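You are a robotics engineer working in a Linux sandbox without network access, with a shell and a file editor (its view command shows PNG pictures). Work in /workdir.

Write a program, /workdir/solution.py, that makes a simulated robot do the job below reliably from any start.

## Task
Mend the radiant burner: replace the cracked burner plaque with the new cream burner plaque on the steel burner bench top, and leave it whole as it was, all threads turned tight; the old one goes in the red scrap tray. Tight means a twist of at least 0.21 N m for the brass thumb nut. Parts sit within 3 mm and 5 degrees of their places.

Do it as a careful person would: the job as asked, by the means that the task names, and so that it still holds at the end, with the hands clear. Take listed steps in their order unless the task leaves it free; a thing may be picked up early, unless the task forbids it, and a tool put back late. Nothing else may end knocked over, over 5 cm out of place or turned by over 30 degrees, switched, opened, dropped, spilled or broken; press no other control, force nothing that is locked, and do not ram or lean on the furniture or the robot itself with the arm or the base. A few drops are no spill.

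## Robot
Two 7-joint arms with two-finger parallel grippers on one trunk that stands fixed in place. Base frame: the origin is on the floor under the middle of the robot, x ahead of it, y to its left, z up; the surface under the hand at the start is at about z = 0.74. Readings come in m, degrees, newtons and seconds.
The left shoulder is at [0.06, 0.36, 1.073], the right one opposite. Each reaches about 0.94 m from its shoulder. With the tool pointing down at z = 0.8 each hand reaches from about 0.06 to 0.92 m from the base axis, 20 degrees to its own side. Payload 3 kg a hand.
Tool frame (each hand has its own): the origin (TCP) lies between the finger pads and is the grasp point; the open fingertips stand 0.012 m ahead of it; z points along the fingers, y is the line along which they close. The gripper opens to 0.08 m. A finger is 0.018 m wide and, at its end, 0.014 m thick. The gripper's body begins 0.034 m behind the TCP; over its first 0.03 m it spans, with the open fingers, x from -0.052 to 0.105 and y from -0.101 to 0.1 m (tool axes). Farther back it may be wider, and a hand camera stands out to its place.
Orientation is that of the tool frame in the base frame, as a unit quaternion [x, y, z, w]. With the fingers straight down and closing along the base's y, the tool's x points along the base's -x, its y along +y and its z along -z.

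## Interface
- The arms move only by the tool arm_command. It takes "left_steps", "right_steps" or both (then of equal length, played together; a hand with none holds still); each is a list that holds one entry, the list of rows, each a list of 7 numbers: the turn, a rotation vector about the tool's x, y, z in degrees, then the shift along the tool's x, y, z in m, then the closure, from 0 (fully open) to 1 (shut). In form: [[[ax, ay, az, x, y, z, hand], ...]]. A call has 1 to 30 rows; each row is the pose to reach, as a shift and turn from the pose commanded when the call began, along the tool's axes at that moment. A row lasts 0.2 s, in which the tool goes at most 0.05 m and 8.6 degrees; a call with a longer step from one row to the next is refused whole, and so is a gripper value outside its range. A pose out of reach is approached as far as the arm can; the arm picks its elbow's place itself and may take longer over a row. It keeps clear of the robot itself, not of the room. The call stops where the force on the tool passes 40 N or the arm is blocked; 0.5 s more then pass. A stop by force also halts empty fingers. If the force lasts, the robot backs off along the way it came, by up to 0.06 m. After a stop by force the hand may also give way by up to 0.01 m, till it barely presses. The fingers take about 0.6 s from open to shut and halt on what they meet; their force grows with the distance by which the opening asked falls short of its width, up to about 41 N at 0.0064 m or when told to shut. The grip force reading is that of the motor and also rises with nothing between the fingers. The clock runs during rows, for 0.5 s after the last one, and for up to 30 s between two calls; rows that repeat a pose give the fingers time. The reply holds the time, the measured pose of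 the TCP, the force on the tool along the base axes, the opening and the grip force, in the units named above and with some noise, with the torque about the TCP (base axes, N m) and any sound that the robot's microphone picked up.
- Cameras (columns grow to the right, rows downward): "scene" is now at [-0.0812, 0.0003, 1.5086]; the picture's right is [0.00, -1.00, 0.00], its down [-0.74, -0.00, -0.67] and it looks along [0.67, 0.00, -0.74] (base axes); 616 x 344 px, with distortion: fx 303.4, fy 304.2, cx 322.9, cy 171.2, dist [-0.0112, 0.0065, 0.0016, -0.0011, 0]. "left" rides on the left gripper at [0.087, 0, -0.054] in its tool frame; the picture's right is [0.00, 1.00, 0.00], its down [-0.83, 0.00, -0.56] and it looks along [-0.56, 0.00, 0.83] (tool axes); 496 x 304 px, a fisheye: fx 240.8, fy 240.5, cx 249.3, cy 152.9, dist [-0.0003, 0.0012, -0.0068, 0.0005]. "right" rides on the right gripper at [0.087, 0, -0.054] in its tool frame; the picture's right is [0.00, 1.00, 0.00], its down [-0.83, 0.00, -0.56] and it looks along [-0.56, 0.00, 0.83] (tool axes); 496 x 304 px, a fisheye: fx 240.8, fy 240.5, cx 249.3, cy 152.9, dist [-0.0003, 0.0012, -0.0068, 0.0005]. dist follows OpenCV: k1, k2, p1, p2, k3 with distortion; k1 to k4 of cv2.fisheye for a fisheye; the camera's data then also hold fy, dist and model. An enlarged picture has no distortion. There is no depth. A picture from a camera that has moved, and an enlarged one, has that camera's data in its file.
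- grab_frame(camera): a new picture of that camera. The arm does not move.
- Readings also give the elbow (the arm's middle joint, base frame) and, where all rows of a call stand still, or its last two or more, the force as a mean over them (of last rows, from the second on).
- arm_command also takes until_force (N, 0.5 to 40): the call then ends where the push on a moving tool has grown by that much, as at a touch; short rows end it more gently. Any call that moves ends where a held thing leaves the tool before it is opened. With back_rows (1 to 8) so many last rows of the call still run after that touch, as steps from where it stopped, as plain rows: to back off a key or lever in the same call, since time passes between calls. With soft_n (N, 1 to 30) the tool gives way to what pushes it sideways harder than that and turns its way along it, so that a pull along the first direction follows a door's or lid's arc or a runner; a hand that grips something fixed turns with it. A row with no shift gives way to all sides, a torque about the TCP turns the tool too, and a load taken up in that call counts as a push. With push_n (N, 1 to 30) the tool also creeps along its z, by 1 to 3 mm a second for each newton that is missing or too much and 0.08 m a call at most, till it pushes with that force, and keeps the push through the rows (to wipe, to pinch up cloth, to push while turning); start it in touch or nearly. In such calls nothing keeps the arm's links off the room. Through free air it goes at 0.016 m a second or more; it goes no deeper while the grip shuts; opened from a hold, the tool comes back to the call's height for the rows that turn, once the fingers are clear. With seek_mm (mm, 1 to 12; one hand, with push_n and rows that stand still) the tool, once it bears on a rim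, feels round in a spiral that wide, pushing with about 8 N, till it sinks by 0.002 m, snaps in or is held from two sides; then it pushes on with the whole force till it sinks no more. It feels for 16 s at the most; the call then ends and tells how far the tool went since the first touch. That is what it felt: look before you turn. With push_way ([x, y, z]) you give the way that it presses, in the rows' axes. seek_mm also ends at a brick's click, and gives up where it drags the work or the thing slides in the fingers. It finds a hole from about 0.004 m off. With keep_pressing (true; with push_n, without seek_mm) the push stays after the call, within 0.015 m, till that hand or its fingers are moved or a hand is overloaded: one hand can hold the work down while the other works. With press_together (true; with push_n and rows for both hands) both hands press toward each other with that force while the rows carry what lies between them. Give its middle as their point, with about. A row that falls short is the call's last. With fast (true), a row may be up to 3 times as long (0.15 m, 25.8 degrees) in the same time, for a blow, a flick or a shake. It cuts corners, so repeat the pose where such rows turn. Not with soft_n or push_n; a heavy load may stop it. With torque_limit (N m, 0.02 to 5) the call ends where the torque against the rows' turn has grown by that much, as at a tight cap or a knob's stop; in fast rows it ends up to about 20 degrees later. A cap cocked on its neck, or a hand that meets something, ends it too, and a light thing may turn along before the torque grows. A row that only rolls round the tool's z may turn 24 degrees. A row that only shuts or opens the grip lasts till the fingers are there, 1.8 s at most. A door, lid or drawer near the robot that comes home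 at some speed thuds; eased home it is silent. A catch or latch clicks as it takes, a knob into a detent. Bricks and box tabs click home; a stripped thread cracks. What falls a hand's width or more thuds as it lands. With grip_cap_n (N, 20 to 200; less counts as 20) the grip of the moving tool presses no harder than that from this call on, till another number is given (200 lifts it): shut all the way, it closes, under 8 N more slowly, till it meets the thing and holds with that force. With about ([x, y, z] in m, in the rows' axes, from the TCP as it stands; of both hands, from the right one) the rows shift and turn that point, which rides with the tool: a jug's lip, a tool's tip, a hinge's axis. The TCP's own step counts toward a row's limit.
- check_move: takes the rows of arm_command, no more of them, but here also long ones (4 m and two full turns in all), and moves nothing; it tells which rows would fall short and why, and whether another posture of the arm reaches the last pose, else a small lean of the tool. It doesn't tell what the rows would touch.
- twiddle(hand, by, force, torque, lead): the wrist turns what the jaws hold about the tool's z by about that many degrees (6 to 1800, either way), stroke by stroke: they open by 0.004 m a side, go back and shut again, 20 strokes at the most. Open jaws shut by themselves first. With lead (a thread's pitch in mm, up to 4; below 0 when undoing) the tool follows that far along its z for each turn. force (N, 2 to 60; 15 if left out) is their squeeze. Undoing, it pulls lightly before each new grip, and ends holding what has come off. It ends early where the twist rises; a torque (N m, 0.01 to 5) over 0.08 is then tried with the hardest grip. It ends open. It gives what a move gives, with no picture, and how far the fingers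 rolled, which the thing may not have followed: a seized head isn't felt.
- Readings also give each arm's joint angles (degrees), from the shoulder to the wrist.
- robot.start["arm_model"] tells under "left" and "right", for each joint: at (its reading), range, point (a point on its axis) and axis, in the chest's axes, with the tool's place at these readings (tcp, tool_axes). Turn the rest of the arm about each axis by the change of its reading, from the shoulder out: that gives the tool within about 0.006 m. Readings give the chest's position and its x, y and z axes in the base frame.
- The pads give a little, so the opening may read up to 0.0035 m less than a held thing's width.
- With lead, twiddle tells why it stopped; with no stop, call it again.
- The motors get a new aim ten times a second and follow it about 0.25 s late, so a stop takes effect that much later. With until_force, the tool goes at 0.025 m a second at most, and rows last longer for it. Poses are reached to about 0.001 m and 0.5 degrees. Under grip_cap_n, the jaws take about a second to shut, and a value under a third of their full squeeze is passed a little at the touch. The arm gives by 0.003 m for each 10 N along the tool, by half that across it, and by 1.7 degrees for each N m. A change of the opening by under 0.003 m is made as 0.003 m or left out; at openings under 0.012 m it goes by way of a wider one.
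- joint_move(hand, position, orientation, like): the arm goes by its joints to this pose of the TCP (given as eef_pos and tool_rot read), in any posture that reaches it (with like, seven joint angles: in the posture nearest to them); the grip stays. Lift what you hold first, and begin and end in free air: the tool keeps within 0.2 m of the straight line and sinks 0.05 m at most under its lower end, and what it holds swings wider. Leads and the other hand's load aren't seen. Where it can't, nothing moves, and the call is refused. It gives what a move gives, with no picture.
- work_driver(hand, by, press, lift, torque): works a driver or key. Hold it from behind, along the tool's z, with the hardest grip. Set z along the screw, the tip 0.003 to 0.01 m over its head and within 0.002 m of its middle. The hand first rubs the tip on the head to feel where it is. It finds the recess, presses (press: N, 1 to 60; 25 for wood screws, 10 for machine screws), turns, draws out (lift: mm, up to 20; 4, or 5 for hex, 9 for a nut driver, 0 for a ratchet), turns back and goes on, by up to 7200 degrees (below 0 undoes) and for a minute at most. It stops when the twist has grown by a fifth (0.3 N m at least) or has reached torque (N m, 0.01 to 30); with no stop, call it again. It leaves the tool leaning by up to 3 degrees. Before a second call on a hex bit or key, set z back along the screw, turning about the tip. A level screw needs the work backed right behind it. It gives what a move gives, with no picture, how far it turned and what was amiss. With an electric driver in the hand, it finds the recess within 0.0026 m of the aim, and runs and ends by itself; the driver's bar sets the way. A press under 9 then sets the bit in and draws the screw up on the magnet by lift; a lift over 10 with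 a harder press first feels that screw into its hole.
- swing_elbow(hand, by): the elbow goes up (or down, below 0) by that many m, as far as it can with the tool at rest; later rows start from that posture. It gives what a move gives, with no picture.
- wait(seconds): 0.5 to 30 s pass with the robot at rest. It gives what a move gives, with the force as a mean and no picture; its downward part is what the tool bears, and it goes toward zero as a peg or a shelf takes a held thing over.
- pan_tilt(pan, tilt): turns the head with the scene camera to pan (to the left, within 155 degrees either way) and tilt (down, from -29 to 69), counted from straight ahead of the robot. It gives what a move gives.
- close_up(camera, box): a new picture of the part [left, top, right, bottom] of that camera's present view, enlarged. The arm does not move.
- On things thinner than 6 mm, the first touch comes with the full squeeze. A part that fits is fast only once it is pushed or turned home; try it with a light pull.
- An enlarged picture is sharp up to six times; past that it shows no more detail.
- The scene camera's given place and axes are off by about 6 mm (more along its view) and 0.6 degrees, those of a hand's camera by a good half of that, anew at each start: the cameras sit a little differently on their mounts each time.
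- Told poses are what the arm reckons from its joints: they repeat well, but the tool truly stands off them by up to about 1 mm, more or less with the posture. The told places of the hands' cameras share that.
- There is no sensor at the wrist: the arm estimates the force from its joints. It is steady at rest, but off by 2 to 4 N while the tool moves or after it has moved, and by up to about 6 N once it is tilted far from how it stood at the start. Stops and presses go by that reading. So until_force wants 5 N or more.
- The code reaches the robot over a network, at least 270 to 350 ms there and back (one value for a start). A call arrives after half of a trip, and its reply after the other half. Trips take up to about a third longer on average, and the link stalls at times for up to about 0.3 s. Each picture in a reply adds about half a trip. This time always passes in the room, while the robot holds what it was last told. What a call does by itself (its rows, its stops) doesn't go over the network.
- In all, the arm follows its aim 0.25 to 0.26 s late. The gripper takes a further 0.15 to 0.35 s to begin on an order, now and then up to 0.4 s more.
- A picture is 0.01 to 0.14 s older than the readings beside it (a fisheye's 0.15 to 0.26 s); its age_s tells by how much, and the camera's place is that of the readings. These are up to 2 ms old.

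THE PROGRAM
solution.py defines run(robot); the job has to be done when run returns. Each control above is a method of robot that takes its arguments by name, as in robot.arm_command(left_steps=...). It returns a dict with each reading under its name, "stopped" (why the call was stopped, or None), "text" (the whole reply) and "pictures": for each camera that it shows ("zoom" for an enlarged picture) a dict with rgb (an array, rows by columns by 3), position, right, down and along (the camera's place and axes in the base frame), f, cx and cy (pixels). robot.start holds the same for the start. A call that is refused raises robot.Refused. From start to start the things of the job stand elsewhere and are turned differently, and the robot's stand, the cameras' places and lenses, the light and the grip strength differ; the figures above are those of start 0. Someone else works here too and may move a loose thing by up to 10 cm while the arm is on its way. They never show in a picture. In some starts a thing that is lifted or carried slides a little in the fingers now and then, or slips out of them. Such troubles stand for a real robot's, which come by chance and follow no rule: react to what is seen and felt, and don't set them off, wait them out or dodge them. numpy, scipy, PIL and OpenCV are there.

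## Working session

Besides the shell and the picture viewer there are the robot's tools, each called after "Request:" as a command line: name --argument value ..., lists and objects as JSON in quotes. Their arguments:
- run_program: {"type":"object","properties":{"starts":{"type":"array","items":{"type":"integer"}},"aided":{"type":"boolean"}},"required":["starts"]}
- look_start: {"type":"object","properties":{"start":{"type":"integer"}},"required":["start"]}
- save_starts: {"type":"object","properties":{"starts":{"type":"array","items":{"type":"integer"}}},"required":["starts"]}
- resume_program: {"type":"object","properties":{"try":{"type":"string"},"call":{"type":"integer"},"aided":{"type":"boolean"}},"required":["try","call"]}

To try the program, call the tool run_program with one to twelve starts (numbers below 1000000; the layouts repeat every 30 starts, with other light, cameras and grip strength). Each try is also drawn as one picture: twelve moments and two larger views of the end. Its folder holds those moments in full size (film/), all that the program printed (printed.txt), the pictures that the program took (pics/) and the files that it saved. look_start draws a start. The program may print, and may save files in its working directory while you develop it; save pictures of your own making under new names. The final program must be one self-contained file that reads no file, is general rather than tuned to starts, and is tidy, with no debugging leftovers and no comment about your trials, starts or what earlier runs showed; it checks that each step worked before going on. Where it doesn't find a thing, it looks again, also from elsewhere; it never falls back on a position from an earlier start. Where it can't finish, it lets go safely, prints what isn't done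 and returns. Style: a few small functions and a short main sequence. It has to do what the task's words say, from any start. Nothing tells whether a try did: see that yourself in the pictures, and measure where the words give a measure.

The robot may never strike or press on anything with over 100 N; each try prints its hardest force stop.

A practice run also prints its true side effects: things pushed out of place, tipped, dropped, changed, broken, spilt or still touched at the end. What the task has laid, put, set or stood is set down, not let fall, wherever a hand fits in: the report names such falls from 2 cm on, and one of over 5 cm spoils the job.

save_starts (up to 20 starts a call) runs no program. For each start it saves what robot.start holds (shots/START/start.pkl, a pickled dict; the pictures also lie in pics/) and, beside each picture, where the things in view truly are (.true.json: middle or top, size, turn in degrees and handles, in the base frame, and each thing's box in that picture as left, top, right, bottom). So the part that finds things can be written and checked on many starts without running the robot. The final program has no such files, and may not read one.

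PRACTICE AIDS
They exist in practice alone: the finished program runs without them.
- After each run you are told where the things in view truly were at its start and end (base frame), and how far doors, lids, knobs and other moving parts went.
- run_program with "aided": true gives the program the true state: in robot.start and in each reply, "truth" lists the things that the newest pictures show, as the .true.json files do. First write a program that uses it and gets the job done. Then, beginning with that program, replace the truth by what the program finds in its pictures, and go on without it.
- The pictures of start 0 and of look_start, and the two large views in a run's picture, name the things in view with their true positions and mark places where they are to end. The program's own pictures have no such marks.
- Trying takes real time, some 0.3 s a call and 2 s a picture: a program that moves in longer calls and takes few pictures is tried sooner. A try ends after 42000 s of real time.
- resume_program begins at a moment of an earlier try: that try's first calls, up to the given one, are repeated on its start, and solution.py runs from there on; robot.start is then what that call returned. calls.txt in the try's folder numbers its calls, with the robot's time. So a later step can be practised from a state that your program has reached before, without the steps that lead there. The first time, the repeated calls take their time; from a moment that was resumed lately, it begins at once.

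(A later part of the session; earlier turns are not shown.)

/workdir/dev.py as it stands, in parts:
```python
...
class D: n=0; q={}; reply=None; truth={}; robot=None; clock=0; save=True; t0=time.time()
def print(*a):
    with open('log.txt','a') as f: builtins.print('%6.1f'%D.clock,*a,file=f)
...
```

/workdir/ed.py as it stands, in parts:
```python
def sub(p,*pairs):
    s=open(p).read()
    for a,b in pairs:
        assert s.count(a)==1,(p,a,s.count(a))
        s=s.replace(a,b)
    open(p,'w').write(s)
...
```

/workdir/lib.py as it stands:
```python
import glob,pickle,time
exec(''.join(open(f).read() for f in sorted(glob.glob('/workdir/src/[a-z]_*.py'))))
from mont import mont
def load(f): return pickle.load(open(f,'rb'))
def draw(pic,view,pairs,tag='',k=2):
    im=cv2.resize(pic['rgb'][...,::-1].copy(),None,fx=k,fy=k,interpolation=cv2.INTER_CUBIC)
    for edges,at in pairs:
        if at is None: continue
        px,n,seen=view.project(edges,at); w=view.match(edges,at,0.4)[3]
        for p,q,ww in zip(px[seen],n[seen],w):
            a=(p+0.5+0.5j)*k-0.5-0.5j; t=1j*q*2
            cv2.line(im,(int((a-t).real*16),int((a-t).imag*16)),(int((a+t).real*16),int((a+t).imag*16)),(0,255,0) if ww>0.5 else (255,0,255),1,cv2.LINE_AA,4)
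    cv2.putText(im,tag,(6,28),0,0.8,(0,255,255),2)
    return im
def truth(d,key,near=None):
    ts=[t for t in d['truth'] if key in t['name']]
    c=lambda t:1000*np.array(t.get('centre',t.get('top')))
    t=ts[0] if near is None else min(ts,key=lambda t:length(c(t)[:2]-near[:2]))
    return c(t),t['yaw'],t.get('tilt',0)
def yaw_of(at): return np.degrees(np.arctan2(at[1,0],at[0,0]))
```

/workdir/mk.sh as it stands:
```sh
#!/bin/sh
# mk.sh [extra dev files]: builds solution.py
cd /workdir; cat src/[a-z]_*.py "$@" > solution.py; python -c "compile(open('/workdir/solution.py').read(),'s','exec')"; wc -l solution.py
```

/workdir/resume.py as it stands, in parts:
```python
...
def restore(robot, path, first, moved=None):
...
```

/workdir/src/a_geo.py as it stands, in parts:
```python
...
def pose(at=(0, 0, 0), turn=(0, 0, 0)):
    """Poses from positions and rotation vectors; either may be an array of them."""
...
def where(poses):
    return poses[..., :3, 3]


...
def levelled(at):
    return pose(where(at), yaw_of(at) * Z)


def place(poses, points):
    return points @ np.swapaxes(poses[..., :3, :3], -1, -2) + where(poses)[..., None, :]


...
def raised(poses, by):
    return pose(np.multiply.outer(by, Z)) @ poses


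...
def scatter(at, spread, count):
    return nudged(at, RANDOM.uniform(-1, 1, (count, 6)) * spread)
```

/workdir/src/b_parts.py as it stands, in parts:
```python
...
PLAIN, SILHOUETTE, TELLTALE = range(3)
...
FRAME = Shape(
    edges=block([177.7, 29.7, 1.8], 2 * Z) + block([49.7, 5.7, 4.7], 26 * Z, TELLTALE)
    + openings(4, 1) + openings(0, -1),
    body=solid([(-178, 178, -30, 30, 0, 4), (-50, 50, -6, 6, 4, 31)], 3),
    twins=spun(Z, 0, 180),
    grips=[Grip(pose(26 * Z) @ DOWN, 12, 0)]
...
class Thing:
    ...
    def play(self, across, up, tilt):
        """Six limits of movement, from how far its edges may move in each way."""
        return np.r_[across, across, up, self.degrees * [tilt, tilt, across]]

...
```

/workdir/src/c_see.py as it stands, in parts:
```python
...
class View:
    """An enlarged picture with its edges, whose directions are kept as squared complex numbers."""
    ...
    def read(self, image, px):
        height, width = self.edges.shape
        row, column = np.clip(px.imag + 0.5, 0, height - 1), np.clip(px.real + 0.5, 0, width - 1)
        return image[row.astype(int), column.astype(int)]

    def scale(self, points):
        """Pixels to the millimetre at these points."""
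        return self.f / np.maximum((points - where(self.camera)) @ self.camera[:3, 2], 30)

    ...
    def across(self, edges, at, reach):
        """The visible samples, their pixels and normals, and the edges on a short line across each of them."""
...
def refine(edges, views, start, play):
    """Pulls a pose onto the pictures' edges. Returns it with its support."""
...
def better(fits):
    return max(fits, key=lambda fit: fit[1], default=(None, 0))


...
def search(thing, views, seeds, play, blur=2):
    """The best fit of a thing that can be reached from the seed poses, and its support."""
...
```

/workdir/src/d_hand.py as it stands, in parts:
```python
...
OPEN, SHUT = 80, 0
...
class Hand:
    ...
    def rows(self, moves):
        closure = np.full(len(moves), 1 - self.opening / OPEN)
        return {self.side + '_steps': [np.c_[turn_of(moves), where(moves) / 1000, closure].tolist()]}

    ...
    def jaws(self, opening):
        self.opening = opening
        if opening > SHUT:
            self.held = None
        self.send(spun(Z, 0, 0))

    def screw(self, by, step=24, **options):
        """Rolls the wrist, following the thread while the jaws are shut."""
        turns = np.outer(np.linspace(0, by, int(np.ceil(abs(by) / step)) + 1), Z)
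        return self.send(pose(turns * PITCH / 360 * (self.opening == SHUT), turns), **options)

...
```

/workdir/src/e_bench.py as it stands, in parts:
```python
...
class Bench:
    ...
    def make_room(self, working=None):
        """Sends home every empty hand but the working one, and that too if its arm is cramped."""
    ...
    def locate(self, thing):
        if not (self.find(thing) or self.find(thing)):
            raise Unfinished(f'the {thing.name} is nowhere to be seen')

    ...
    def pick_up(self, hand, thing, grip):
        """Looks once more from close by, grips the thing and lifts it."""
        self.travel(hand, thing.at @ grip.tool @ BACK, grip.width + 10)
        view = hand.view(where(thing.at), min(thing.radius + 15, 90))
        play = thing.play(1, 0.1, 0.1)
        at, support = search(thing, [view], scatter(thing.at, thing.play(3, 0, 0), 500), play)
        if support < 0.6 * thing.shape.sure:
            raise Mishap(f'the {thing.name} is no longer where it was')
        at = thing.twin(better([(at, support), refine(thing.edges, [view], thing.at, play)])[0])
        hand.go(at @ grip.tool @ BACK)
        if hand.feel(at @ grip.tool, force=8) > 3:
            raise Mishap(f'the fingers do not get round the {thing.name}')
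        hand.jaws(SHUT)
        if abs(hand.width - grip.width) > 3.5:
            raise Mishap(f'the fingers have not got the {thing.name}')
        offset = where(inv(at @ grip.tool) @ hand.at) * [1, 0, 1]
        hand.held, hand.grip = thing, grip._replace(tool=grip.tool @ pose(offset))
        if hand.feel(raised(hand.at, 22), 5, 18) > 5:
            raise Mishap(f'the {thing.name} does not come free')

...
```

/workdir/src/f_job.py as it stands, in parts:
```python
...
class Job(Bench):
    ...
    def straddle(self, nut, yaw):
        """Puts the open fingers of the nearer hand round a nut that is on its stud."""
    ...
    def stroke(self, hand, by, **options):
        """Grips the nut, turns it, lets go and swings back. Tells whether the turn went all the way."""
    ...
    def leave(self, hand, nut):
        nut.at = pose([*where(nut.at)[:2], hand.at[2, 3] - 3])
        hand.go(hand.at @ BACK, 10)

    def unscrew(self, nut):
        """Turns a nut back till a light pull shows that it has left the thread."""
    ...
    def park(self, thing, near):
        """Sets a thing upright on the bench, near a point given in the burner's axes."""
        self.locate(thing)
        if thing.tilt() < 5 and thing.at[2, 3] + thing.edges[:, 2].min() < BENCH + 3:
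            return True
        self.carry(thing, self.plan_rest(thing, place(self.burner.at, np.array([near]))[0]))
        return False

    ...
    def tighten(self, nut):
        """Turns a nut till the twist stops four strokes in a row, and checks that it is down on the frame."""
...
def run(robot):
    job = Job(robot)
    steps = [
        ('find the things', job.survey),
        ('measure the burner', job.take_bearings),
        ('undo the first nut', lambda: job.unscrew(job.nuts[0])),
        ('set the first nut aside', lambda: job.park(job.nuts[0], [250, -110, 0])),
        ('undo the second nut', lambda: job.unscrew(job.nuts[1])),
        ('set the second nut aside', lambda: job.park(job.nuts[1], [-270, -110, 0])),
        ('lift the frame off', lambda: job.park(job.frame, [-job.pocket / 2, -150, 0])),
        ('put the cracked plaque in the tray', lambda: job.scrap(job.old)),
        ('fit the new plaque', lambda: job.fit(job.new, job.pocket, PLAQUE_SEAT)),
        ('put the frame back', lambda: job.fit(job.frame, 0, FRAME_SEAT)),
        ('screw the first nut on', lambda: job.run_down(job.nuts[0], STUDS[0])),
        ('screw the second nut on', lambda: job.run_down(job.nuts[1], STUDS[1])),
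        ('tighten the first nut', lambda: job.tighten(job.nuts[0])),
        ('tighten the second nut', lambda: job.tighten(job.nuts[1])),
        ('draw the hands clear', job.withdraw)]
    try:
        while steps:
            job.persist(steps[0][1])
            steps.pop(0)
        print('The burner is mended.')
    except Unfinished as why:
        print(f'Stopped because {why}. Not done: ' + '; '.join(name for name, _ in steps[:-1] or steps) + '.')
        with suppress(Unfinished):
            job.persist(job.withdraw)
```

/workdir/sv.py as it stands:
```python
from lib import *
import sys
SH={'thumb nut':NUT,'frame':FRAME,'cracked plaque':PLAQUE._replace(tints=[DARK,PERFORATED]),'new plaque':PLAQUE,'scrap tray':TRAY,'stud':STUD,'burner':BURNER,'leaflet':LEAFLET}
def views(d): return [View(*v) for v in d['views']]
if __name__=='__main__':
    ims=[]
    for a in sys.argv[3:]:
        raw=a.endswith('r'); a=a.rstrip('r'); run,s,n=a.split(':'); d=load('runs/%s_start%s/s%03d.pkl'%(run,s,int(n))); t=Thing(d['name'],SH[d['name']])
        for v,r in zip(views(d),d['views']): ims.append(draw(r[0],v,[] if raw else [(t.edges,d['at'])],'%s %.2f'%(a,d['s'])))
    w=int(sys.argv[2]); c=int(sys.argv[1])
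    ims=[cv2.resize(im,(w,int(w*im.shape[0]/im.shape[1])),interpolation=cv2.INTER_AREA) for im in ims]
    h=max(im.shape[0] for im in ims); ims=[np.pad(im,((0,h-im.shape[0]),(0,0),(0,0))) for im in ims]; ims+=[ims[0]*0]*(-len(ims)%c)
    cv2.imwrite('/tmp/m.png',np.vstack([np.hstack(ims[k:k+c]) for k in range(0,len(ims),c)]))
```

View /tmp/m.png

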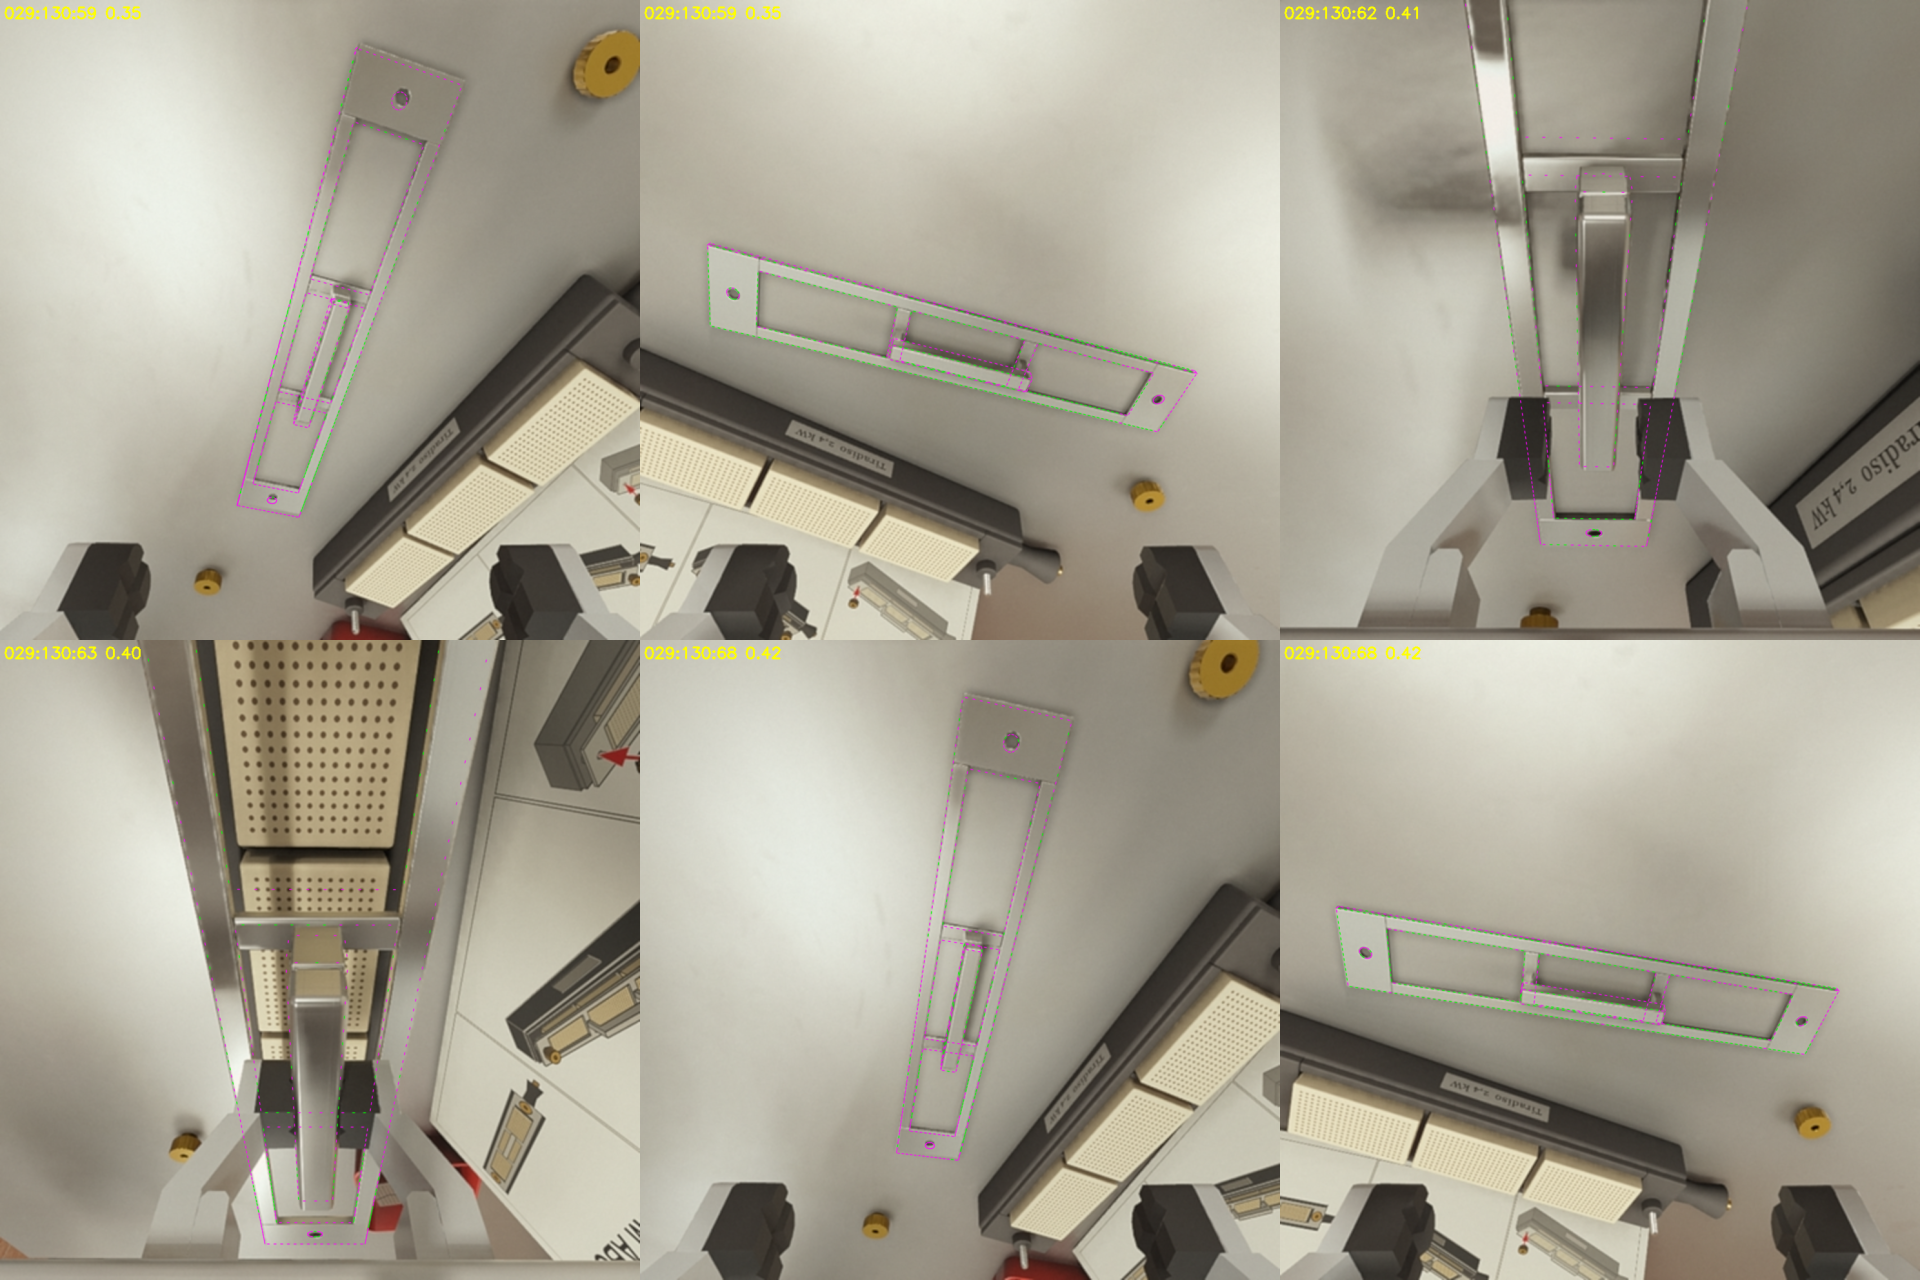

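```bash
cd /workdir && cat > t25.py <<'E'
from sv import *
for n in (62,63,71):
    d=load('runs/029_start130/s%03d.pkl'%n); t=Thing('frame',FRAME); v=views(d)[0]; print(n,where(d['was']).round(1),where(d['at']).round(1))
    for dz in (0,-1):
        row=[]
        for dx in range(-8,9,1):
            at=raised(d['was'],dz)@pose([dx,0,0]); at,s=refine(t.edges,[v],at,t.play(1,.1,.1)); row.append('%.1f:%.2f'%(where(inv(d['was'])@at)[0],s))
        print('  ',dz,*row)
E
python t25.py
cat > t26.py <<'E'
import glob,re,numpy as np
for who in ('inspect','pick_up','check_hold'):
  R=[]
  for d in glob.glob('runs/02[2-6]_*'):
    for l in open(d+'/log.txt'):
        m=re.search(r'S(\d+) %s frame (-?\d\.\d\d) \[(.*?)\] yaw (\S+) tilt ([\d.]+) \| err \[(.*?)\] yaw (\S+) tilt (\S+)'%who,l)
        if m and float(m[2])>0.2 and m[8]!='None' and float(m[8])<5:
            e=np.array(eval(m[6])); a=np.radians(float(m[4])); R.append((abs(e[0]*np.cos(a)+e[1]*np.sin(a)),abs(-e[0]*np.sin(a)+e[1]*np.cos(a)),abs(e[2]),float(m[2]),d[5:].replace('_start',':')+':'+m[1]))
  R=[r for r in R if max(r[:3])<30]
  print(who,len(R),np.percentile([r[:3] for r in R],[50,90,98,100],axis=0).T.round(1).tolist()); print('   ',[(round(float(r[0]),1),r[3],r[4]) for r in sorted(R)[-6:]])
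E
python t26.py
```

```text
62 [515.   27.9 741.1] [514.5  34.2 740.7]
   0 -7.1:0.37 -6.5:0.40 -5.7:0.42 -5.1:0.44 -2.1:0.44 -1.8:0.43 -1.6:0.39 -1.5:0.37 -1.3:0.37 -1.2:0.36 -0.9:0.31 3.4:0.11 4.0:0.12 4.9:0.12 5.8:0.11 7.6:0.16 8.0:0.17
   -1 -9.1:0.25 -6.0:0.31 -5.2:0.36 -4.7:0.40 -1.9:0.53 -1.5:0.54 -1.3:0.54 -1.2:0.53 -1.1:0.53 -1.0:0.53 -0.8:0.52 3.7:0.11 4.2:0.10 5.1:0.12 5.7:0.10 7.8:0.15 8.3:0.18
63 [675.4 -10.1 839. ] [675.3  -8.4 837.4]
   0 -9.2:0.26 -5.9:0.29 -5.7:0.25 -5.4:0.27 -3.7:0.24 -3.5:0.24 -3.1:0.23 -2.8:0.23 0.0:0.23 2.9:0.36 4.0:0.45 4.3:0.45 4.5:0.45 4.6:0.44 4.8:0.43 5.1:0.41 6.9:0.25
   -1 -8.8:0.22 -5.8:0.25 -5.2:0.32 -5.0:0.31 -4.5:0.30 -2.9:0.30 -2.6:0.27 -2.3:0.26 -1.6:0.21 2.3:0.19 4.4:0.40 4.8:0.44 5.2:0.45 5.2:0.45 5.6:0.46 5.8:0.46 7.1:0.38
71 [518.   20.6 740. ] [518.3  21.4 739.8]
   0 -8.9:0.26 -8.1:0.21 -5.3:0.37 -4.8:0.42 -3.7:0.38 -1.1:0.53 -0.9:0.52 -0.8:0.52 -0.7:0.52 -0.6:0.51 -0.5:0.51 -0.3:0.46 4.4:0.11 4.8:0.11 6.4:0.12 6.9:0.12 8.8:0.17
   -1 -8.5:0.28 -8.0:0.25 -5.5:0.25 -4.6:0.27 -4.1:0.33 -0.6:0.54 -0.4:0.54 -0.3:0.55 -0.3:0.55 -0.2:0.54 0.0:0.54 0.1:0.54 2.0:0.35 5.1:0.11 6.3:0.12 7.1:0.11 9.1:0.18
inspect 153 [[0.4, 1.1, 1.5, 1.9], [0.8, 1.4, 1.8, 7.8], [0.8, 1.9, 2.4, 23.5]]
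    [(1.4, 0.49, '022:78:044'), (1.4, 0.42, '025:96:089'), (1.5, 0.42, '022:81:066'), (1.6, 0.46, '022:81:061'), (1.6, 0.47, '026:103:092'), (1.9, 0.24, '026:102:048')]
pick_up 87 [[0.7, 1.5, 5.6, 10.3], [0.5, 1.3, 1.4, 1.6], [0.6, 1.8, 2.1, 2.8]]
    [(1.9, 0.48, '025:89:098'), (1.9, 0.47, '026:105:047'), (1.9, 0.41, '022:73:042'), (4.7, 0.34, '022:81:059'), (8.1, 0.29, '022:79:059'), (10.3, 0.31, '025:95:090')]
check_hold 67 [[0.5, 1.6, 8.4, 8.9], [0.4, 1.3, 1.8, 2.1], [0.4, 1.1, 1.5, 4.4]]
    [(2.4, 0.26, '022:81:060'), (8.1, 0.25, '022:79:060'), (8.3, 0.43, '022:79:064'), (8.3, 0.37, '022:79:061'), (8.4, 0.48, '022:79:062'), (8.9, 0.37, '022:79:063')]
```

```bash
cd /workdir && cat > t27.py <<'E'
from sv import *
import re
from multiprocessing import Pool
jobs=[]
for d in glob.glob('runs/02[2-6]_*'):
    for l in open(d+'/log.txt'):
        m=re.search(r'S(\d+) (pick_up|check_hold) frame (-?\d\.\d\d) \[.*err',l)
        if m and float(m[3])>0.2: jobs.append((d+'/s%s.pkl'%m[1],m[2]))
jobs+=[('runs/029_start130/s062.pkl','pick_up')]
plain=View.support
def weighted(self, edges, at):
    seen, _, normal, _, found, nearness = self.across(edges, at, 0.4)
    hits = np.clip(2 * ((found.real - abs(found.imag)) * nearness).max(1), 0, 1)
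    size = self.scale(place(at, seen[:, :3]))**2
    directions = np.cos(np.angle(normal) - np.radians(range(0, 180, 15))[:, None]) ** 8*size/size.mean()
    share, telling = (directions @ hits / (directions.sum(1) + 3)).min(), hits[seen[:, 12] == TELLTALE]
    return min(share, 0.9 * telling.mean()) if len(telling) else share
def f(j):
    d=load(j[0]); t=Thing('frame',FRAME,d['was']); v=views(d)
    if d['truth']:
        c,yaw,tilt=truth(d,'frame'); 
        if tilt>5: return None
        c=c-[0,0,15.5]
    else: c=np.array([514.6,29.3,740])
    def err(at): e=(where(at)-c)@levelled(at)[:3,:3]; return np.abs(e).tolist()
    out={}
    for name,sup in (('plain',plain),('w',weighted)):
        View.support=sup
        if j[1]=='pick_up':
            for up in (0.1,1):
                play=t.play(1,up,.1); a=search(t,v,scatter(t.at,t.play(3,0,0),500),play); b=refine(t.edges,v,t.at,play)
                for m in (0,0.1):
                    at,s=better([(a[0],a[1]-m),b]); out[name,up,m]=err(at)+[s]
        else:
            at,s=search(t,v,scatter(raised(t.at,-7),t.play(.5,9,.5),1000),t.play(.3,2,.5)); out[name,]=err(at)+[s]
            at,s=search(t,v,scatter(raised(t.at,-7),t.play(5,9,.5),4000),t.play(1,2,.5)); out[name,'wide']=err(at)+[s]
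    return j[1],j[0],out
with Pool(4) as p: R=[r for r in p.map(f,jobs) if r]
for who in ('pick_up','check_hold'):
    S=[r for r in R if r[0]==who]
    for k in S[0][2]:
        a=np.array([r[2][k] for r in S]); print(who,k,len(a),np.percentile(a[:,:3],[50,90,98,100],axis=0).T.round(1).tolist(),np.percentile(a[:,3],[0,5,50]).round(2))
E
python t27.py
```

```text
pick_up ('plain', 0.1, 0) 88 [[0.6, 1.4, 1.9, 2.2], [0.4, 1.2, 1.5, 1.5], [0.6, 1.8, 2.1, 2.4]] [0.25 0.45 0.51]
pick_up ('plain', 0.1, 0.1) 88 [[0.5, 1.2, 1.7, 2.2], [0.4, 1.2, 1.4, 1.5], [0.7, 1.9, 2.2, 2.8]] [0.22 0.39 0.49]
pick_up ('plain', 1, 0) 88 [[0.5, 1.0, 1.5, 1.7], [0.4, 1.2, 1.5, 1.5], [0.4, 0.9, 1.1, 1.2]] [0.4  0.45 0.52]
pick_up ('plain', 1, 0.1) 88 [[0.4, 1.1, 1.4, 1.5], [0.4, 1.2, 1.4, 1.5], [0.5, 1.0, 1.3, 1.6]] [0.3  0.44 0.51]
pick_up ('w', 0.1, 0) 88 [[0.6, 1.5, 1.9, 1.9], [0.4, 1.2, 1.4, 1.5], [0.6, 1.7, 2.1, 2.9]] [0.42 0.46 0.55]
pick_up ('w', 0.1, 0.1) 88 [[0.5, 1.2, 1.7, 1.9], [0.4, 1.2, 1.4, 1.5], [0.7, 1.9, 2.2, 2.8]] [0.39 0.43 0.52]
pick_up ('w', 1, 0) 88 [[0.4, 1.0, 1.5, 2.1], [0.4, 1.3, 1.4, 1.5], [0.4, 0.9, 1.0, 1.5]] [0.44 0.48 0.57]
pick_up ('w', 1, 0.1) 88 [[0.5, 1.1, 1.4, 1.5], [0.4, 1.2, 1.4, 1.5], [0.5, 1.0, 1.3, 1.6]] [0.41 0.46 0.55]
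check_hold ('plain',) 68 [[0.5, 2.3, 9.3, 42.5], [0.3, 1.3, 1.8, 219.1], [0.5, 1.2, 2.4, 99.6]] [0.25 0.34 0.47]
check_hold ('plain', 'wide') 68 [[0.7, 8.4, 11.4, 41.9], [0.4, 1.3, 3.1, 219.2], [0.5, 1.5, 12.4, 99.4]] [0.25 0.3  0.48]
check_hold ('w',) 68 [[0.6, 3.0, 10.1, 42.7], [0.4, 1.3, 1.9, 218.9], [0.5, 1.4, 8.3, 99.6]] [0.21 0.34 0.53]
check_hold ('w', 'wide') 68 [[0.6, 4.9, 9.3, 41.6], [0.4, 1.2, 1.8, 219.2], [0.6, 1.4, 6.1, 99.3]] [0.36 0.41 0.54]
```

```bash
cd /workdir && cat > t28.py <<'E'
from sv import *
import re
from multiprocessing import Pool
jobs=[]
for d in glob.glob('runs/02[2-6]_*'):
    for l in open(d+'/log.txt'):
        m=re.search(r'S(\d+) pick_up (thumb nut|new plaque|cracked plaque) (-?\d\.\d\d) \[(.*?)\].*err \[(.*?)\]',l)
        if m and float(m[3])>0.25 and np.abs(eval(m[5])).max()<8: jobs.append((d+'/s%s.pkl'%m[1],m[2],np.array(eval(m[4]))-eval(m[5])))
def f(j):
    d=load(j[0]); t=Thing(j[1],SH[j[1]],d['was']); v=views(d); out={'prior':np.abs(where(t.at)-j[2]).tolist()+[0]}
    for up in (0.1,0.5,1):
        play=t.play(1,up,.1); a=search(t,v,scatter(t.at,t.play(3,0,0),500),play); b=refine(t.edges,v,t.at,play)
        for m in (0,0.1):
            at,s=better([(a[0],a[1]-m),b]); out[up,m]=np.abs(where(at)-j[2]).tolist()+[s]
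    return j[1],j[0],out
with Pool(4) as p: R=[r for r in p.map(f,jobs) if r]
for who in ('thumb nut','new plaque','cracked plaque'):
    S=[r for r in R if r[0]==who]
    for k in S[0][2]:
        a=np.array([r[2][k] for r in S]); print(who,k,len(a),np.percentile(a[:,:3],[50,90,98,100],axis=0).T.round(1).tolist(),np.percentile(a[:,3],[0,5,50]).round(2))
E
python t28.py
```

```text
thumb nut prior 208 [[0.5, 1.1, 1.5, 1.9], [0.5, 1.0, 1.4, 2.2], [0.2, 0.5, 4.9, 5.9]] [0. 0. 0.]
thumb nut (0.1, 0) 208 [[0.5, 1.2, 1.7, 3.0], [0.5, 1.1, 1.5, 2.0], [0.2, 0.5, 4.8, 5.8]] [0.42 0.57 0.63]
thumb nut (0.1, 0.1) 208 [[0.6, 1.2, 1.7, 3.0], [0.5, 1.1, 1.6, 2.0], [0.2, 0.5, 4.8, 5.9]] [0.34 0.53 0.6 ]
thumb nut (0.5, 0) 208 [[0.5, 1.3, 1.7, 2.2], [0.4, 1.0, 1.4, 2.0], [0.2, 0.7, 4.2, 5.4]] [0.37 0.57 0.63]
thumb nut (0.5, 0.1) 208 [[0.5, 1.1, 1.5, 2.0], [0.4, 1.1, 1.4, 2.0], [0.1, 0.4, 4.2, 5.7]] [0.35 0.53 0.6 ]
thumb nut (1, 0) 208 [[0.5, 1.2, 1.7, 2.0], [0.4, 1.1, 1.4, 2.1], [0.2, 0.7, 4.1, 5.5]] [0.44 0.57 0.63]
thumb nut (1, 0.1) 208 [[0.5, 1.1, 1.6, 1.9], [0.4, 1.1, 1.4, 2.1], [0.2, 0.4, 4.0, 5.6]] [0.35 0.53 0.6 ]
new plaque prior 57 [[0.5, 1.3, 1.6, 1.8], [0.5, 1.4, 1.7, 1.8], [0.2, 0.7, 0.9, 1.2]] [0. 0. 0.]
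new plaque (0.1, 0) 57 [[0.6, 1.3, 1.6, 1.8], [0.4, 1.5, 1.8, 2.0], [0.2, 0.5, 0.8, 0.9]] [0.46 0.51 0.61]
new plaque (0.1, 0.1) 57 [[0.5, 1.3, 1.6, 1.8], [0.4, 1.6, 1.8, 2.0], [0.2, 0.7, 0.9, 1.1]] [0.36 0.48 0.59]
new plaque (0.5, 0) 57 [[0.5, 1.3, 1.6, 1.7], [0.4, 1.5, 1.8, 2.0], [0.1, 0.5, 0.5, 0.6]] [0.47 0.52 0.61]
new plaque (0.5, 0.1) 57 [[0.5, 1.4, 1.6, 1.8], [0.5, 1.6, 1.8, 2.1], [0.2, 0.4, 0.6, 0.6]] [0.46 0.5  0.59]
new plaque (1, 0) 57 [[0.5, 1.4, 1.6, 1.8], [0.4, 1.5, 1.8, 2.1], [0.2, 0.5, 0.6, 0.7]] [0.49 0.51 0.61]
new plaque (1, 0.1) 57 [[0.5, 1.4, 1.6, 1.9], [0.5, 1.6, 1.8, 2.1], [0.2, 0.4, 0.6, 0.6]] [0.41 0.48 0.6 ]
cracked plaque prior 53 [[0.6, 1.5, 1.9, 2.1], [0.4, 1.3, 1.7, 1.7], [0.3, 1.0, 3.5, 3.7]] [0. 0. 0.]
cracked plaque (0.1, 0) 53 [[0.6, 1.2, 1.8, 2.3], [0.6, 1.5, 2.2, 3.1], [0.2, 0.8, 3.3, 3.5]] [0.35 0.39 0.55]
cracked plaque (0.1, 0.1) 53 [[0.6, 1.3, 1.6, 1.8], [0.5, 1.4, 1.8, 2.2], [0.3, 1.0, 3.5, 3.7]] [0.29 0.34 0.53]
cracked plaque (0.5, 0) 53 [[0.5, 1.2, 1.7, 2.3], [0.6, 1.6, 2.3, 2.6], [0.2, 1.0, 2.4, 3.7]] [0.37 0.41 0.55]
cracked plaque (0.5, 0.1) 53 [[0.5, 1.2, 1.6, 1.8], [0.5, 1.4, 1.7, 2.2], [0.2, 0.9, 3.3, 3.7]] [0.31 0.35 0.54]
cracked plaque (1, 0) 53 [[0.6, 1.2, 1.8, 2.5], [0.6, 1.5, 2.2, 2.8], [0.2, 0.9, 2.1, 3.9]] [0.36 0.39 0.55]
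cracked plaque (1, 0.1) 53 [[0.6, 1.2, 1.6, 1.8], [0.5, 1.3, 1.6, 2.2], [0.2, 1.1, 2.9, 3.7]] [0.3  0.35 0.54]
```

```bash
cd /workdir && python - <<'E'
from ed import *
sub('src/e_bench.py',
("play = thing.play(1, 0.1, 0.1)","play = thing.play(1, 1, 0.1)"),
("better([(at, support), refine(","better([(at, support - 0.1), refine("))
sub('src/f_job.py',
("""        ('undo the first nut', lambda: job.unscrew(job.nuts[0])),
        ('set the first nut aside', lambda: job.park(job.nuts[0], [250, -110, 0])),
        ('undo the second nut', lambda: job.unscrew(job.nuts[1])),
        ('set the second nut aside', lambda: job.park(job.nuts[1], [-270, -110, 0])),
""","""        ('take the first nut off', lambda: job.unscrew(job.nuts[0]) and job.park(job.nuts[0], [250, -110, 0])),
        ('take the second nut off', lambda: job.unscrew(job.nuts[1]) and job.park(job.nuts[1], [-270, -110, 0])),
"""))
E
cat > exp3.py <<'E'
def _run(robot):
    job=restore(robot,'/workdir/runs/029_start124/s080.pkl',0)
    for nut in job.nuts:
        job.locate(nut); hand=job.straddle(nut,0)
        base=robot.wait(seconds=1)[hand.side+'_wrist_torque'][2]; hand.jaws(SHUT); y0=hand.yaw(hand.at); row=[]
        for k in range(14):
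            step=-(0.5+0.25*k)
            robot.arm_command(**hand.rows(pose(turn=np.outer([0.5,1,1,1],[0,0,step]))))
            r=robot.grab_frame(camera=hand.side); hand.read(D.reply if hand.side+'_eef_pos' in D.reply else robot.wait(seconds=0.5))
            t=min((t for t in D.truth if 'nut' in t['name']),key=lambda t:abs(1000*t['centre'][1]-nut.at[1,3]))
            r=robot.wait(seconds=0.5); hand.read(r)
            row.append('%.1f/%s/%.2f'%(hand.yaw(hand.at)-y0,t['yaw'],r[hand.side+'_wrist_torque'][2]))
        print('UNDO base',base,'hand turn/nut yaw/Tz',*row); hand.jaws(38); job.leave(hand,nut)
    job.make_room()
E
./mk.sh dev.py resume.py exp3.py; tail -2 runs/029_start124/calls.txt
```

```text
1172 solution.py
866 1846.8 s arm_command
867 1848.4 s joint_move
```

Request:
resume_program --try "029_start124" --call 867 --aided true

```text
start 124: the program ran to its end; ended at 2068 s after 154 calls; force stops 0; side effects: none; picture: runs/030_start124/film.png
truly, at the start (base frame, m): cream burner plaque middle [0.725, 0.284, 0.789], turned -90.0 degrees; cream burner plaque middle [0.725, 0.19, 0.789], turned -90.0 degrees; cream burner plaque middle [0.59, 0.064, 0.749], turned 172.0 degrees; plaque clamp frame middle [0.725, 0.19, 0.813], turned -90.0 degrees; brass thumb nut middle [0.725, 0.352, 0.811], turned -90.0 degrees; brass thumb nut middle [0.725, 0.028, 0.811], turned -90.0 degrees; cracked burner plaque middle [0.725, 0.096, 0.789], turned -90.0 degrees; red scrap tray top [0.754, -0.077, 0.744], turned 12.0 degrees; red scrap tray middle [0.754, -0.077, 0.756], turned 12.0 degrees; radiant burner body middle [0.725, 0.226, 0.778], turned -90.0 degrees
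truly, at the end (base frame, m): cream burner plaque middle [0.724, 0.285, 0.789], turned -90.0 degrees; cream burner plaque middle [0.724, 0.191, 0.789], turned -90.0 degrees; cream burner plaque middle [0.724, 0.096, 0.789], turned 91.0 degrees; plaque clamp frame middle [0.725, 0.192, 0.813], turned -90.0 degrees; brass thumb nut middle [0.725, 0.353, 0.811], turned 104.0 degrees; brass thumb nut middle [0.723, 0.029, 0.811], turned 123.0 degrees; cracked burner plaque middle [0.755, -0.077, 0.753], turned -88.0 degrees; red scrap tray top [0.754, -0.077, 0.744], turned 12.0 degrees
```

```bash
cd /workdir && cat runs/030_start124/log.txt | cut -c1-420
```

```text
1864.9   S001 inspect thumb nut 0.59 [723.7,29.4,813.7] yaw 7.7 tilt 0.0 | err [0.7,0.4,-0.3] yaw 117.0 tilt 0 2s
1954.3 UNDO base -0.14 hand turn/nut yaw/Tz 0.4/117.0/0.00 1.2/117.0/-0.11 2.2/117.0/0.08 4.0/117.0/0.34 5.3/117.0/0.32 6.5/117.0/0.04 8.6/117.0/-0.12 10.8/118.0/-0.18 12.9/119.0/-0.05 15.6/120.0/-0.26 18.7/121.0/-0.43 21.9/122.0/-0.15 25.6/123.0/-0.01 29.6/123.0/-0.15
1967.2   S002 inspect thumb nut 0.58 [725.7,353.6,814.0] yaw 17.3 tilt 0.0 | err [0.7,0.6,0.0] yaw 81.0 tilt 0 2s
2056.2 UNDO base -0.15 hand turn/nut yaw/Tz 0.3/80.0/0.08 1.0/79.0/-0.11 2.2/79.0/-0.09 3.4/79.0/-0.29 4.6/80.0/-0.07 6.5/81.0/-0.27 8.6/83.0/-0.02 10.6/85.0/-0.16 13.1/87.0/-0.18 16.0/90.0/-0.04 19.0/93.0/-0.18 22.1/96.0/0.10 25.5/100.0/-0.14 29.5/104.0/0.06
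2067.6    JM l [-10.0,-20.0,-11.0,151.0,-5.0,48.0,-16.0] -> [-20.0,-19.0,0.0,151.0,0.0,48.0,-20.0] 
```

```bash
cd /workdir; ls; for d in runs/0[01]*; do n=$(grep -c "torque_limit\|twiddle" $d/moves.txt $d/log.txt $d/printed.txt 2>/dev/null | awk -F: '{s+=$2} END {print s}'); [ "$n" != 0 ] && echo -n "$(basename $d):$n "; done; echo; grep -ho "torque_limit': [0-9.]*" runs/*/moves.txt | sort | uniq -c; grep -l twiddle runs/*/calls.txt
```

```text
base.py
col.py
core.py
dev.py
ed.py
ex.py
ex2.py
exp1.py
exp2.py
exp3.py
kin.py
lib.py
m1.py
mk.sh
mont.py
mounts.pkl
o1.py
pics
pk.py
pre.py
rect.py
resume.py
runs
see0.py
shots
sm.py
solution.py
src
src_026
src_028
st.py
start0
stress.py
sv.py
t1.py
t10.py
t11.py
t12.py
t13.py
t14.py
t15.py
t16.py
t2.py
t20.py
t21.py
t22.py
t23.py
t24.py
t25.py
t26.py
t27.py
t28.py
t3.py
t4.py
t5.py
t6.py
t7.py
t8.py
t9.py
tab.py
vis.py
002_start1: 005_start1:3 006_start1:1 007_start1:5 011_start1:2 013_start1:8 015_start14:4 015_start2:4 015_start7:4 019_start63:33 019_start65:29 019_start66:33 019_start69:30 019_start70:34 019_start71:31 
    190 torque_limit': 0.3
   1828 torque_limit': 0.4
runs/005_start1/calls.txt
runs/006_start1/calls.txt
runs/007_start1/calls.txt
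runs/013_start1/calls.txt
runs/015_start14/calls.txt
runs/015_start2/calls.txt
runs/015_start7/calls.txt
```

```bash
cd /workdir && for d in 005_start1 007_start1 011_start1 013_start1; do echo == $d; cat runs/$d/printed.txt runs/$d/log.txt 2>/dev/null | grep -i "twiddle\|twist\|torque\|tight" | cut -c1-260 | head -12; done
```

```text
== 005_start1
     left_wrist_torque: [0.07, -0.1, -0.14]
     right_wrist_torque: [0.11, 0.07, -0.14]
     right_wrist_torque: [0.37, 0.02, -0.23]
>> twiddle {'by': -360, 'force': 30, 'lead': -1.0}
     right_wrist_torque: [0.2, 0.32, -0.08]
>> twiddle {'by': -360, 'force': 30, 'lead': -1.0}
     right_wrist_torque: [-0.14, 0.31, -0.15]
>> twiddle {'by': -1800, 'force': 30, 'lead': -1.0}
     right_wrist_torque: [0.14, 0.18, -0.14]
== 007_start1
     right_wrist_torque: [0.12, 0.17, -0.04]
     right_wrist_torque: [0.18, 0.02, -0.01]
     right_wrist_torque: [0.06, -0.01, -0.11]
     right_wrist_torque: [0.09, 0.06, -0.19]
     right_wrist_torque: [0.16, 0.09, -0.04]
     right_wrist_torque: [0.29, 0.1, -0.3]
     right_wrist_torque: [0.01, 0.34, -0.18]
     right_wrist_torque: [0.06, 0.36, 0.02]
     right_wrist_torque: [0.01, 0.35, 0.01]
     right_wrist_torque: [0.24, 0.1, -0.1]
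     left_wrist_torque: [-0.1, -0.1, -0.17]
     left_wrist_torque: [-0.19, -0.06, -0.18]
== 011_start1
 172.3 r turn {'torque_limit': 0.25} -> [ 0.6252 -0.022   0.8174] yaw -44.9 lean [ 0.1 -0. ] w 0.0270 ff 39 F [0.1, -0.8, -1.2] Tz -0.20 J [30, 39, 1, 102, -1, 40, 77]
 181.4 r turn {'torque_limit': 0.25} -> [ 0.6258 -0.0217  0.8171] yaw 68.8 lean [0.  0.2] w 0.0270 ff 39 F [0.5, -2.3, -0.1] Tz -0.11 J [11, 41, 22, 101, -21, 42, -25]
        | stopped in row 8 (right hand): the torque grew by the amount asked; the commanded pose is now the measured one
== 013_start1
 237.5 r twiddle {'by': 90, 'torque': 0.15, 'lead': 1.0, 'force': 30} -> [ 0.6257 -0.0219  0.817 ] yaw 6.9 lean [ 0.  -0.2] w 0.0428 ff 0 F [2.3, -2.8, -0.2] Tz -0.11 J [23, 39, 9, 102, -9, 40, 30]
        | stopped: the twist at the wrist rose to the torque asked for
 250.7 r twiddle {'by': 90, 'torque': 0.15, 'lead': 1.0, 'force': 30} -> [ 0.6257 -0.022   0.8168] yaw -3.4 lean [-0.  -0.2] w 0.0417 ff 0 F [-0.1, -2.0, -1.5] Tz -0.36 J [25, 39, 7, 102, -7, 40, 38]
        | stopped: the twist at the wrist rose to the torque asked for
 265.6 r twiddle {'by': 90, 'torque': 0.21, 'lead': 1.0, 'force': 30} -> [ 0.6255 -0.022   0.8168] yaw -13.2 lean [-0.  -0.2] w 0.0418 ff 0 F [0.1, 0.5, -3.5] Tz -0.07 J [27, 39, 4, 102, -5, 39, 47]
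        | stopped: the twist at the wrist rose to the torque asked for
 278.1 r twiddle {'by': 90, 'torque': 0.25, 'lead': 1.0, 'force': 30} -> [ 0.6254 -0.022   0.8168] yaw -13.7 lean [-0.  -0.3] w 0.0418 ff 0 F [1.3, 0.5, -2.2] Tz -0.09 J [27, 39, 4, 102, -5, 39, 47]
        | stopped: the twist at the wrist rose to the torque asked for
 290.8 r twiddle {'by': 90, 'torque': 0.3, 'lead': 1.0, 'force': 30} -> [ 0.6253 -0.022   0.8169] yaw -17.1 lean [-0.1 -0.3] w 0.0418 ff 0 F [-0.1, -1.9, -0.2] Tz -0.08 J [28, 39, 4, 102, -4, 39, 50]
        | stopped: the twist at the wrist rose to the torque asked for
 303.9 r twiddle {'by': 90, 'torque': 0.4, 'lead': 1.0, 'force': 30} -> [ 0.6249 -0.0218  0.8169] yaw -23.5 lean [-0.  -0.2] w 0.0418 ff 0 F [0.0, -1.2, -1.6] Tz -0.17 J [29, 39, 2, 102, -3, 39, 56]
        | stopped: the twist at the wrist rose to the torque asked for
```

```bash
cd /workdir && cat > exp4.py <<'E'
def ladder(robot,job,hand,nut,sign,limits):
    row=[]
    for lim in limits:
        y0=hand.yaw(hand.at); hand.jaws(SHUT); free=hand.screw(sign*20,4,torque_limit=lim); turn=hand.yaw(hand.at)-y0
        hand.jaws(38); hand.screw(hand.yaw(hand.at)-y0 - sign*8); hand.screw(sign*8); robot.grab_frame(camera=hand.side)
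        t=min((t for t in D.truth if 'nut' in t['name']),key=lambda t:abs(1000*t['centre'][1]-nut.at[1,3]))
        row.append('%.2f:%s/%.0f/%.0f'%(lim,'FREE' if free else 'stop',turn,t['yaw']))
        if free: break
    return ' '.join(row)
def measure_twist(robot,job):
    for nut in job.nuts:
        job.locate(nut); hand=job.straddle(nut,0)
        print('LADDER on   ',ladder(robot,job,hand,nut,1,[0.3,0.4]))
        print('LADDER tight',ladder(robot,job,hand,nut,-1,[0.3,0.35,0.4,0.45,0.5,0.6,0.7,0.8,1.0]))
        for _ in range(3): job.stroke(hand,-80)
        print('LADDER loose',ladder(robot,job,hand,nut,-1,[0.03,0.06,0.09,0.12,0.15,0.2,0.25,0.3]))
        job.leave(hand,nut); job.tighten(nut)
    job.make_room()
def _run(robot):
    measure_twist(robot,restore(robot,'/workdir/runs/029_start124/s080.pkl',0))
E
./mk.sh dev.py resume.py exp4.py
```

```text
1178 solution.py
```

Request:
resume_program --try "029_start124" --call 867 --aided true

```text
start 124: the program ran to its end; ended at 2310 s after 287 calls; force stops 0; side effects: none; picture: runs/031_start124/film.png
truly, at the start (base frame, m): cream burner plaque middle [0.725, 0.284, 0.789], turned -90.0 degrees; cream burner plaque middle [0.725, 0.19, 0.789], turned -90.0 degrees; cream burner plaque middle [0.59, 0.064, 0.749], turned 172.0 degrees; plaque clamp frame middle [0.725, 0.19, 0.813], turned -90.0 degrees; brass thumb nut middle [0.725, 0.352, 0.811], turned -90.0 degrees; brass thumb nut middle [0.725, 0.028, 0.811], turned -90.0 degrees; cracked burner plaque middle [0.725, 0.096, 0.789], turned -90.0 degrees; red scrap tray top [0.754, -0.077, 0.744], turned 12.0 degrees; red scrap tray middle [0.754, -0.077, 0.756], turned 12.0 degrees; radiant burner body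 middle [0.725, 0.226, 0.778], turned -90.0 degrees
truly, at the end (base frame, m): cream burner plaque middle [0.724, 0.285, 0.789], turned -90.0 degrees; cream burner plaque middle [0.725, 0.191, 0.789], turned -90.0 degrees; cream burner plaque middle [0.724, 0.097, 0.789], turned 90.0 degrees; plaque clamp frame middle [0.725, 0.192, 0.813], turned -90.0 degrees; brass thumb nut middle [0.725, 0.353, 0.811], turned 79.0 degrees; brass thumb nut middle [0.723, 0.029, 0.811], turned 121.0 degrees; cracked burner plaque middle [0.755, -0.077, 0.753], turned -88.0 degrees; red scrap tray top [0.754, -0.077, 0.744], turned 12.0 degrees
```

```bash
cd /workdir && grep "LADDER\|inspect\|Error" runs/031_start124/log.txt | cut -c1-300
```

```text
1864.8   S001 inspect thumb nut 0.55 [723.8,29.3,813.5] yaw 7.8 tilt 0.0 | err [0.8,0.3,-0.5] yaw 117.0 tilt 0 2s
1895.7 LADDER on    0.30:stop/-0/117 0.40:stop/-1/117
1938.1 LADDER tight 0.30:stop/10/117 0.35:stop/8/118 0.40:stop/11/118 0.45:stop/12/118 0.50:FREE/19/119
2023.9 LADDER loose 0.03:stop/1/121 0.06:stop/1/121 0.09:stop/3/121 0.12:stop/1/121 0.15:stop/1/121 0.20:stop/1/121 0.25:stop/13/121 0.30:stop/13/121
2034.8   S002 inspect thumb nut 0.65 [723.9,29.5,813.5] yaw -33.2 tilt 0.0 | err [0.9,0.5,-0.5] yaw 121.0 tilt 0 2s
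2091.2   S003 inspect thumb nut 0.58 [724.0,29.8,813.9] yaw -21.0 tilt 0.0 | err [1.0,0.8,-0.1] yaw 121.0 tilt 0 2s
2102.2   S004 inspect thumb nut 0.59 [725.9,354.0,813.9] yaw -36.0 tilt 0.0 | err [0.9,1.0,-0.1] yaw 81.0 tilt 0 2s
2133.9 LADDER on    0.30:stop/-1/76 0.40:stop/-10/66
2142.4 LADDER tight 0.30:FREE/20/86
2203.8 LADDER loose 0.03:stop/1/-34 0.06:stop/3/-30 0.09:stop/1/-29 0.12:stop/10/-19 0.15:FREE/20/1
2214.7   S005 inspect thumb nut 0.57 [725.9,354.2,815.0] yaw -45.6 tilt 0.0 | err [0.9,1.2,0.0] yaw 1.0 tilt 0 3s
2298.8   S006 inspect thumb nut 0.63 [726.1,354.0,814.0] yaw 22.5 tilt 0.0 | err [1.1,1.0,-0.0] yaw 79.0 tilt 0 2s
```

```bash
cd /workdir && cat > exp4.py <<'E'
def yaw_true(robot,hand,nut):
    robot.grab_frame(camera=hand.side)
    return min((t for t in D.truth if 'nut' in t['name']),key=lambda t:abs(1000*t['centre'][1]-nut.at[1,3]))['yaw']
def ladder(robot,job,hand,nut,by,step,limits,until=None):
    row=['@%.0f'%yaw_true(robot,hand,nut)]
    for lim in limits:
        y0=hand.yaw(hand.at); hand.jaws(SHUT); ff=D.reply[hand.side+'_finger_force']; free=hand.screw(by,step,torque_limit=lim); turn=hand.yaw(hand.at)-y0; tz=D.reply[hand.side+'_wrist_torque'][2]
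        hand.jaws(38); hand.screw(hand.yaw(hand.at)-y0)
        row.append('%.2f:%s/%.0f/%.0f'%(lim,'FREE' if free else 'stop',turn,yaw_true(robot,hand,nut)))
        if free==until: break
    return ' '.join(row)+' ff %.0f'%ff
def _run(robot):
    job=restore(robot,'/workdir/runs/029_start124/s080.pkl',0)
    nut=job.nuts[1]; job.locate(nut); hand=job.straddle(nut,0); L=lambda tag,*a,**k:print('LADDER',tag,ladder(robot,job,hand,nut,*a,**k))
    L('fast more',80,24,[0.4]*5)
    L('slow more',30,2,[0.3,0.4,0.4,0.5,0.5,0.6,0.6])
    L('undo',-30,2,[0.2,0.25,0.3,0.35,0.4,0.45,0.5,0.6],until=True)
    L('undo fast',-60,24,[2,2])
    L('slow from loose',40,2,[0.15,0.2,0.2,0.2,0.2,0.2,0.25,0.25,0.3,0.3,0.35,0.35,0.4,0.4,0.45,0.5])
    job.leave(hand,nut); job.make_room()
E
./mk.sh dev.py resume.py exp4.py
```

```text
1178 solution.py
```

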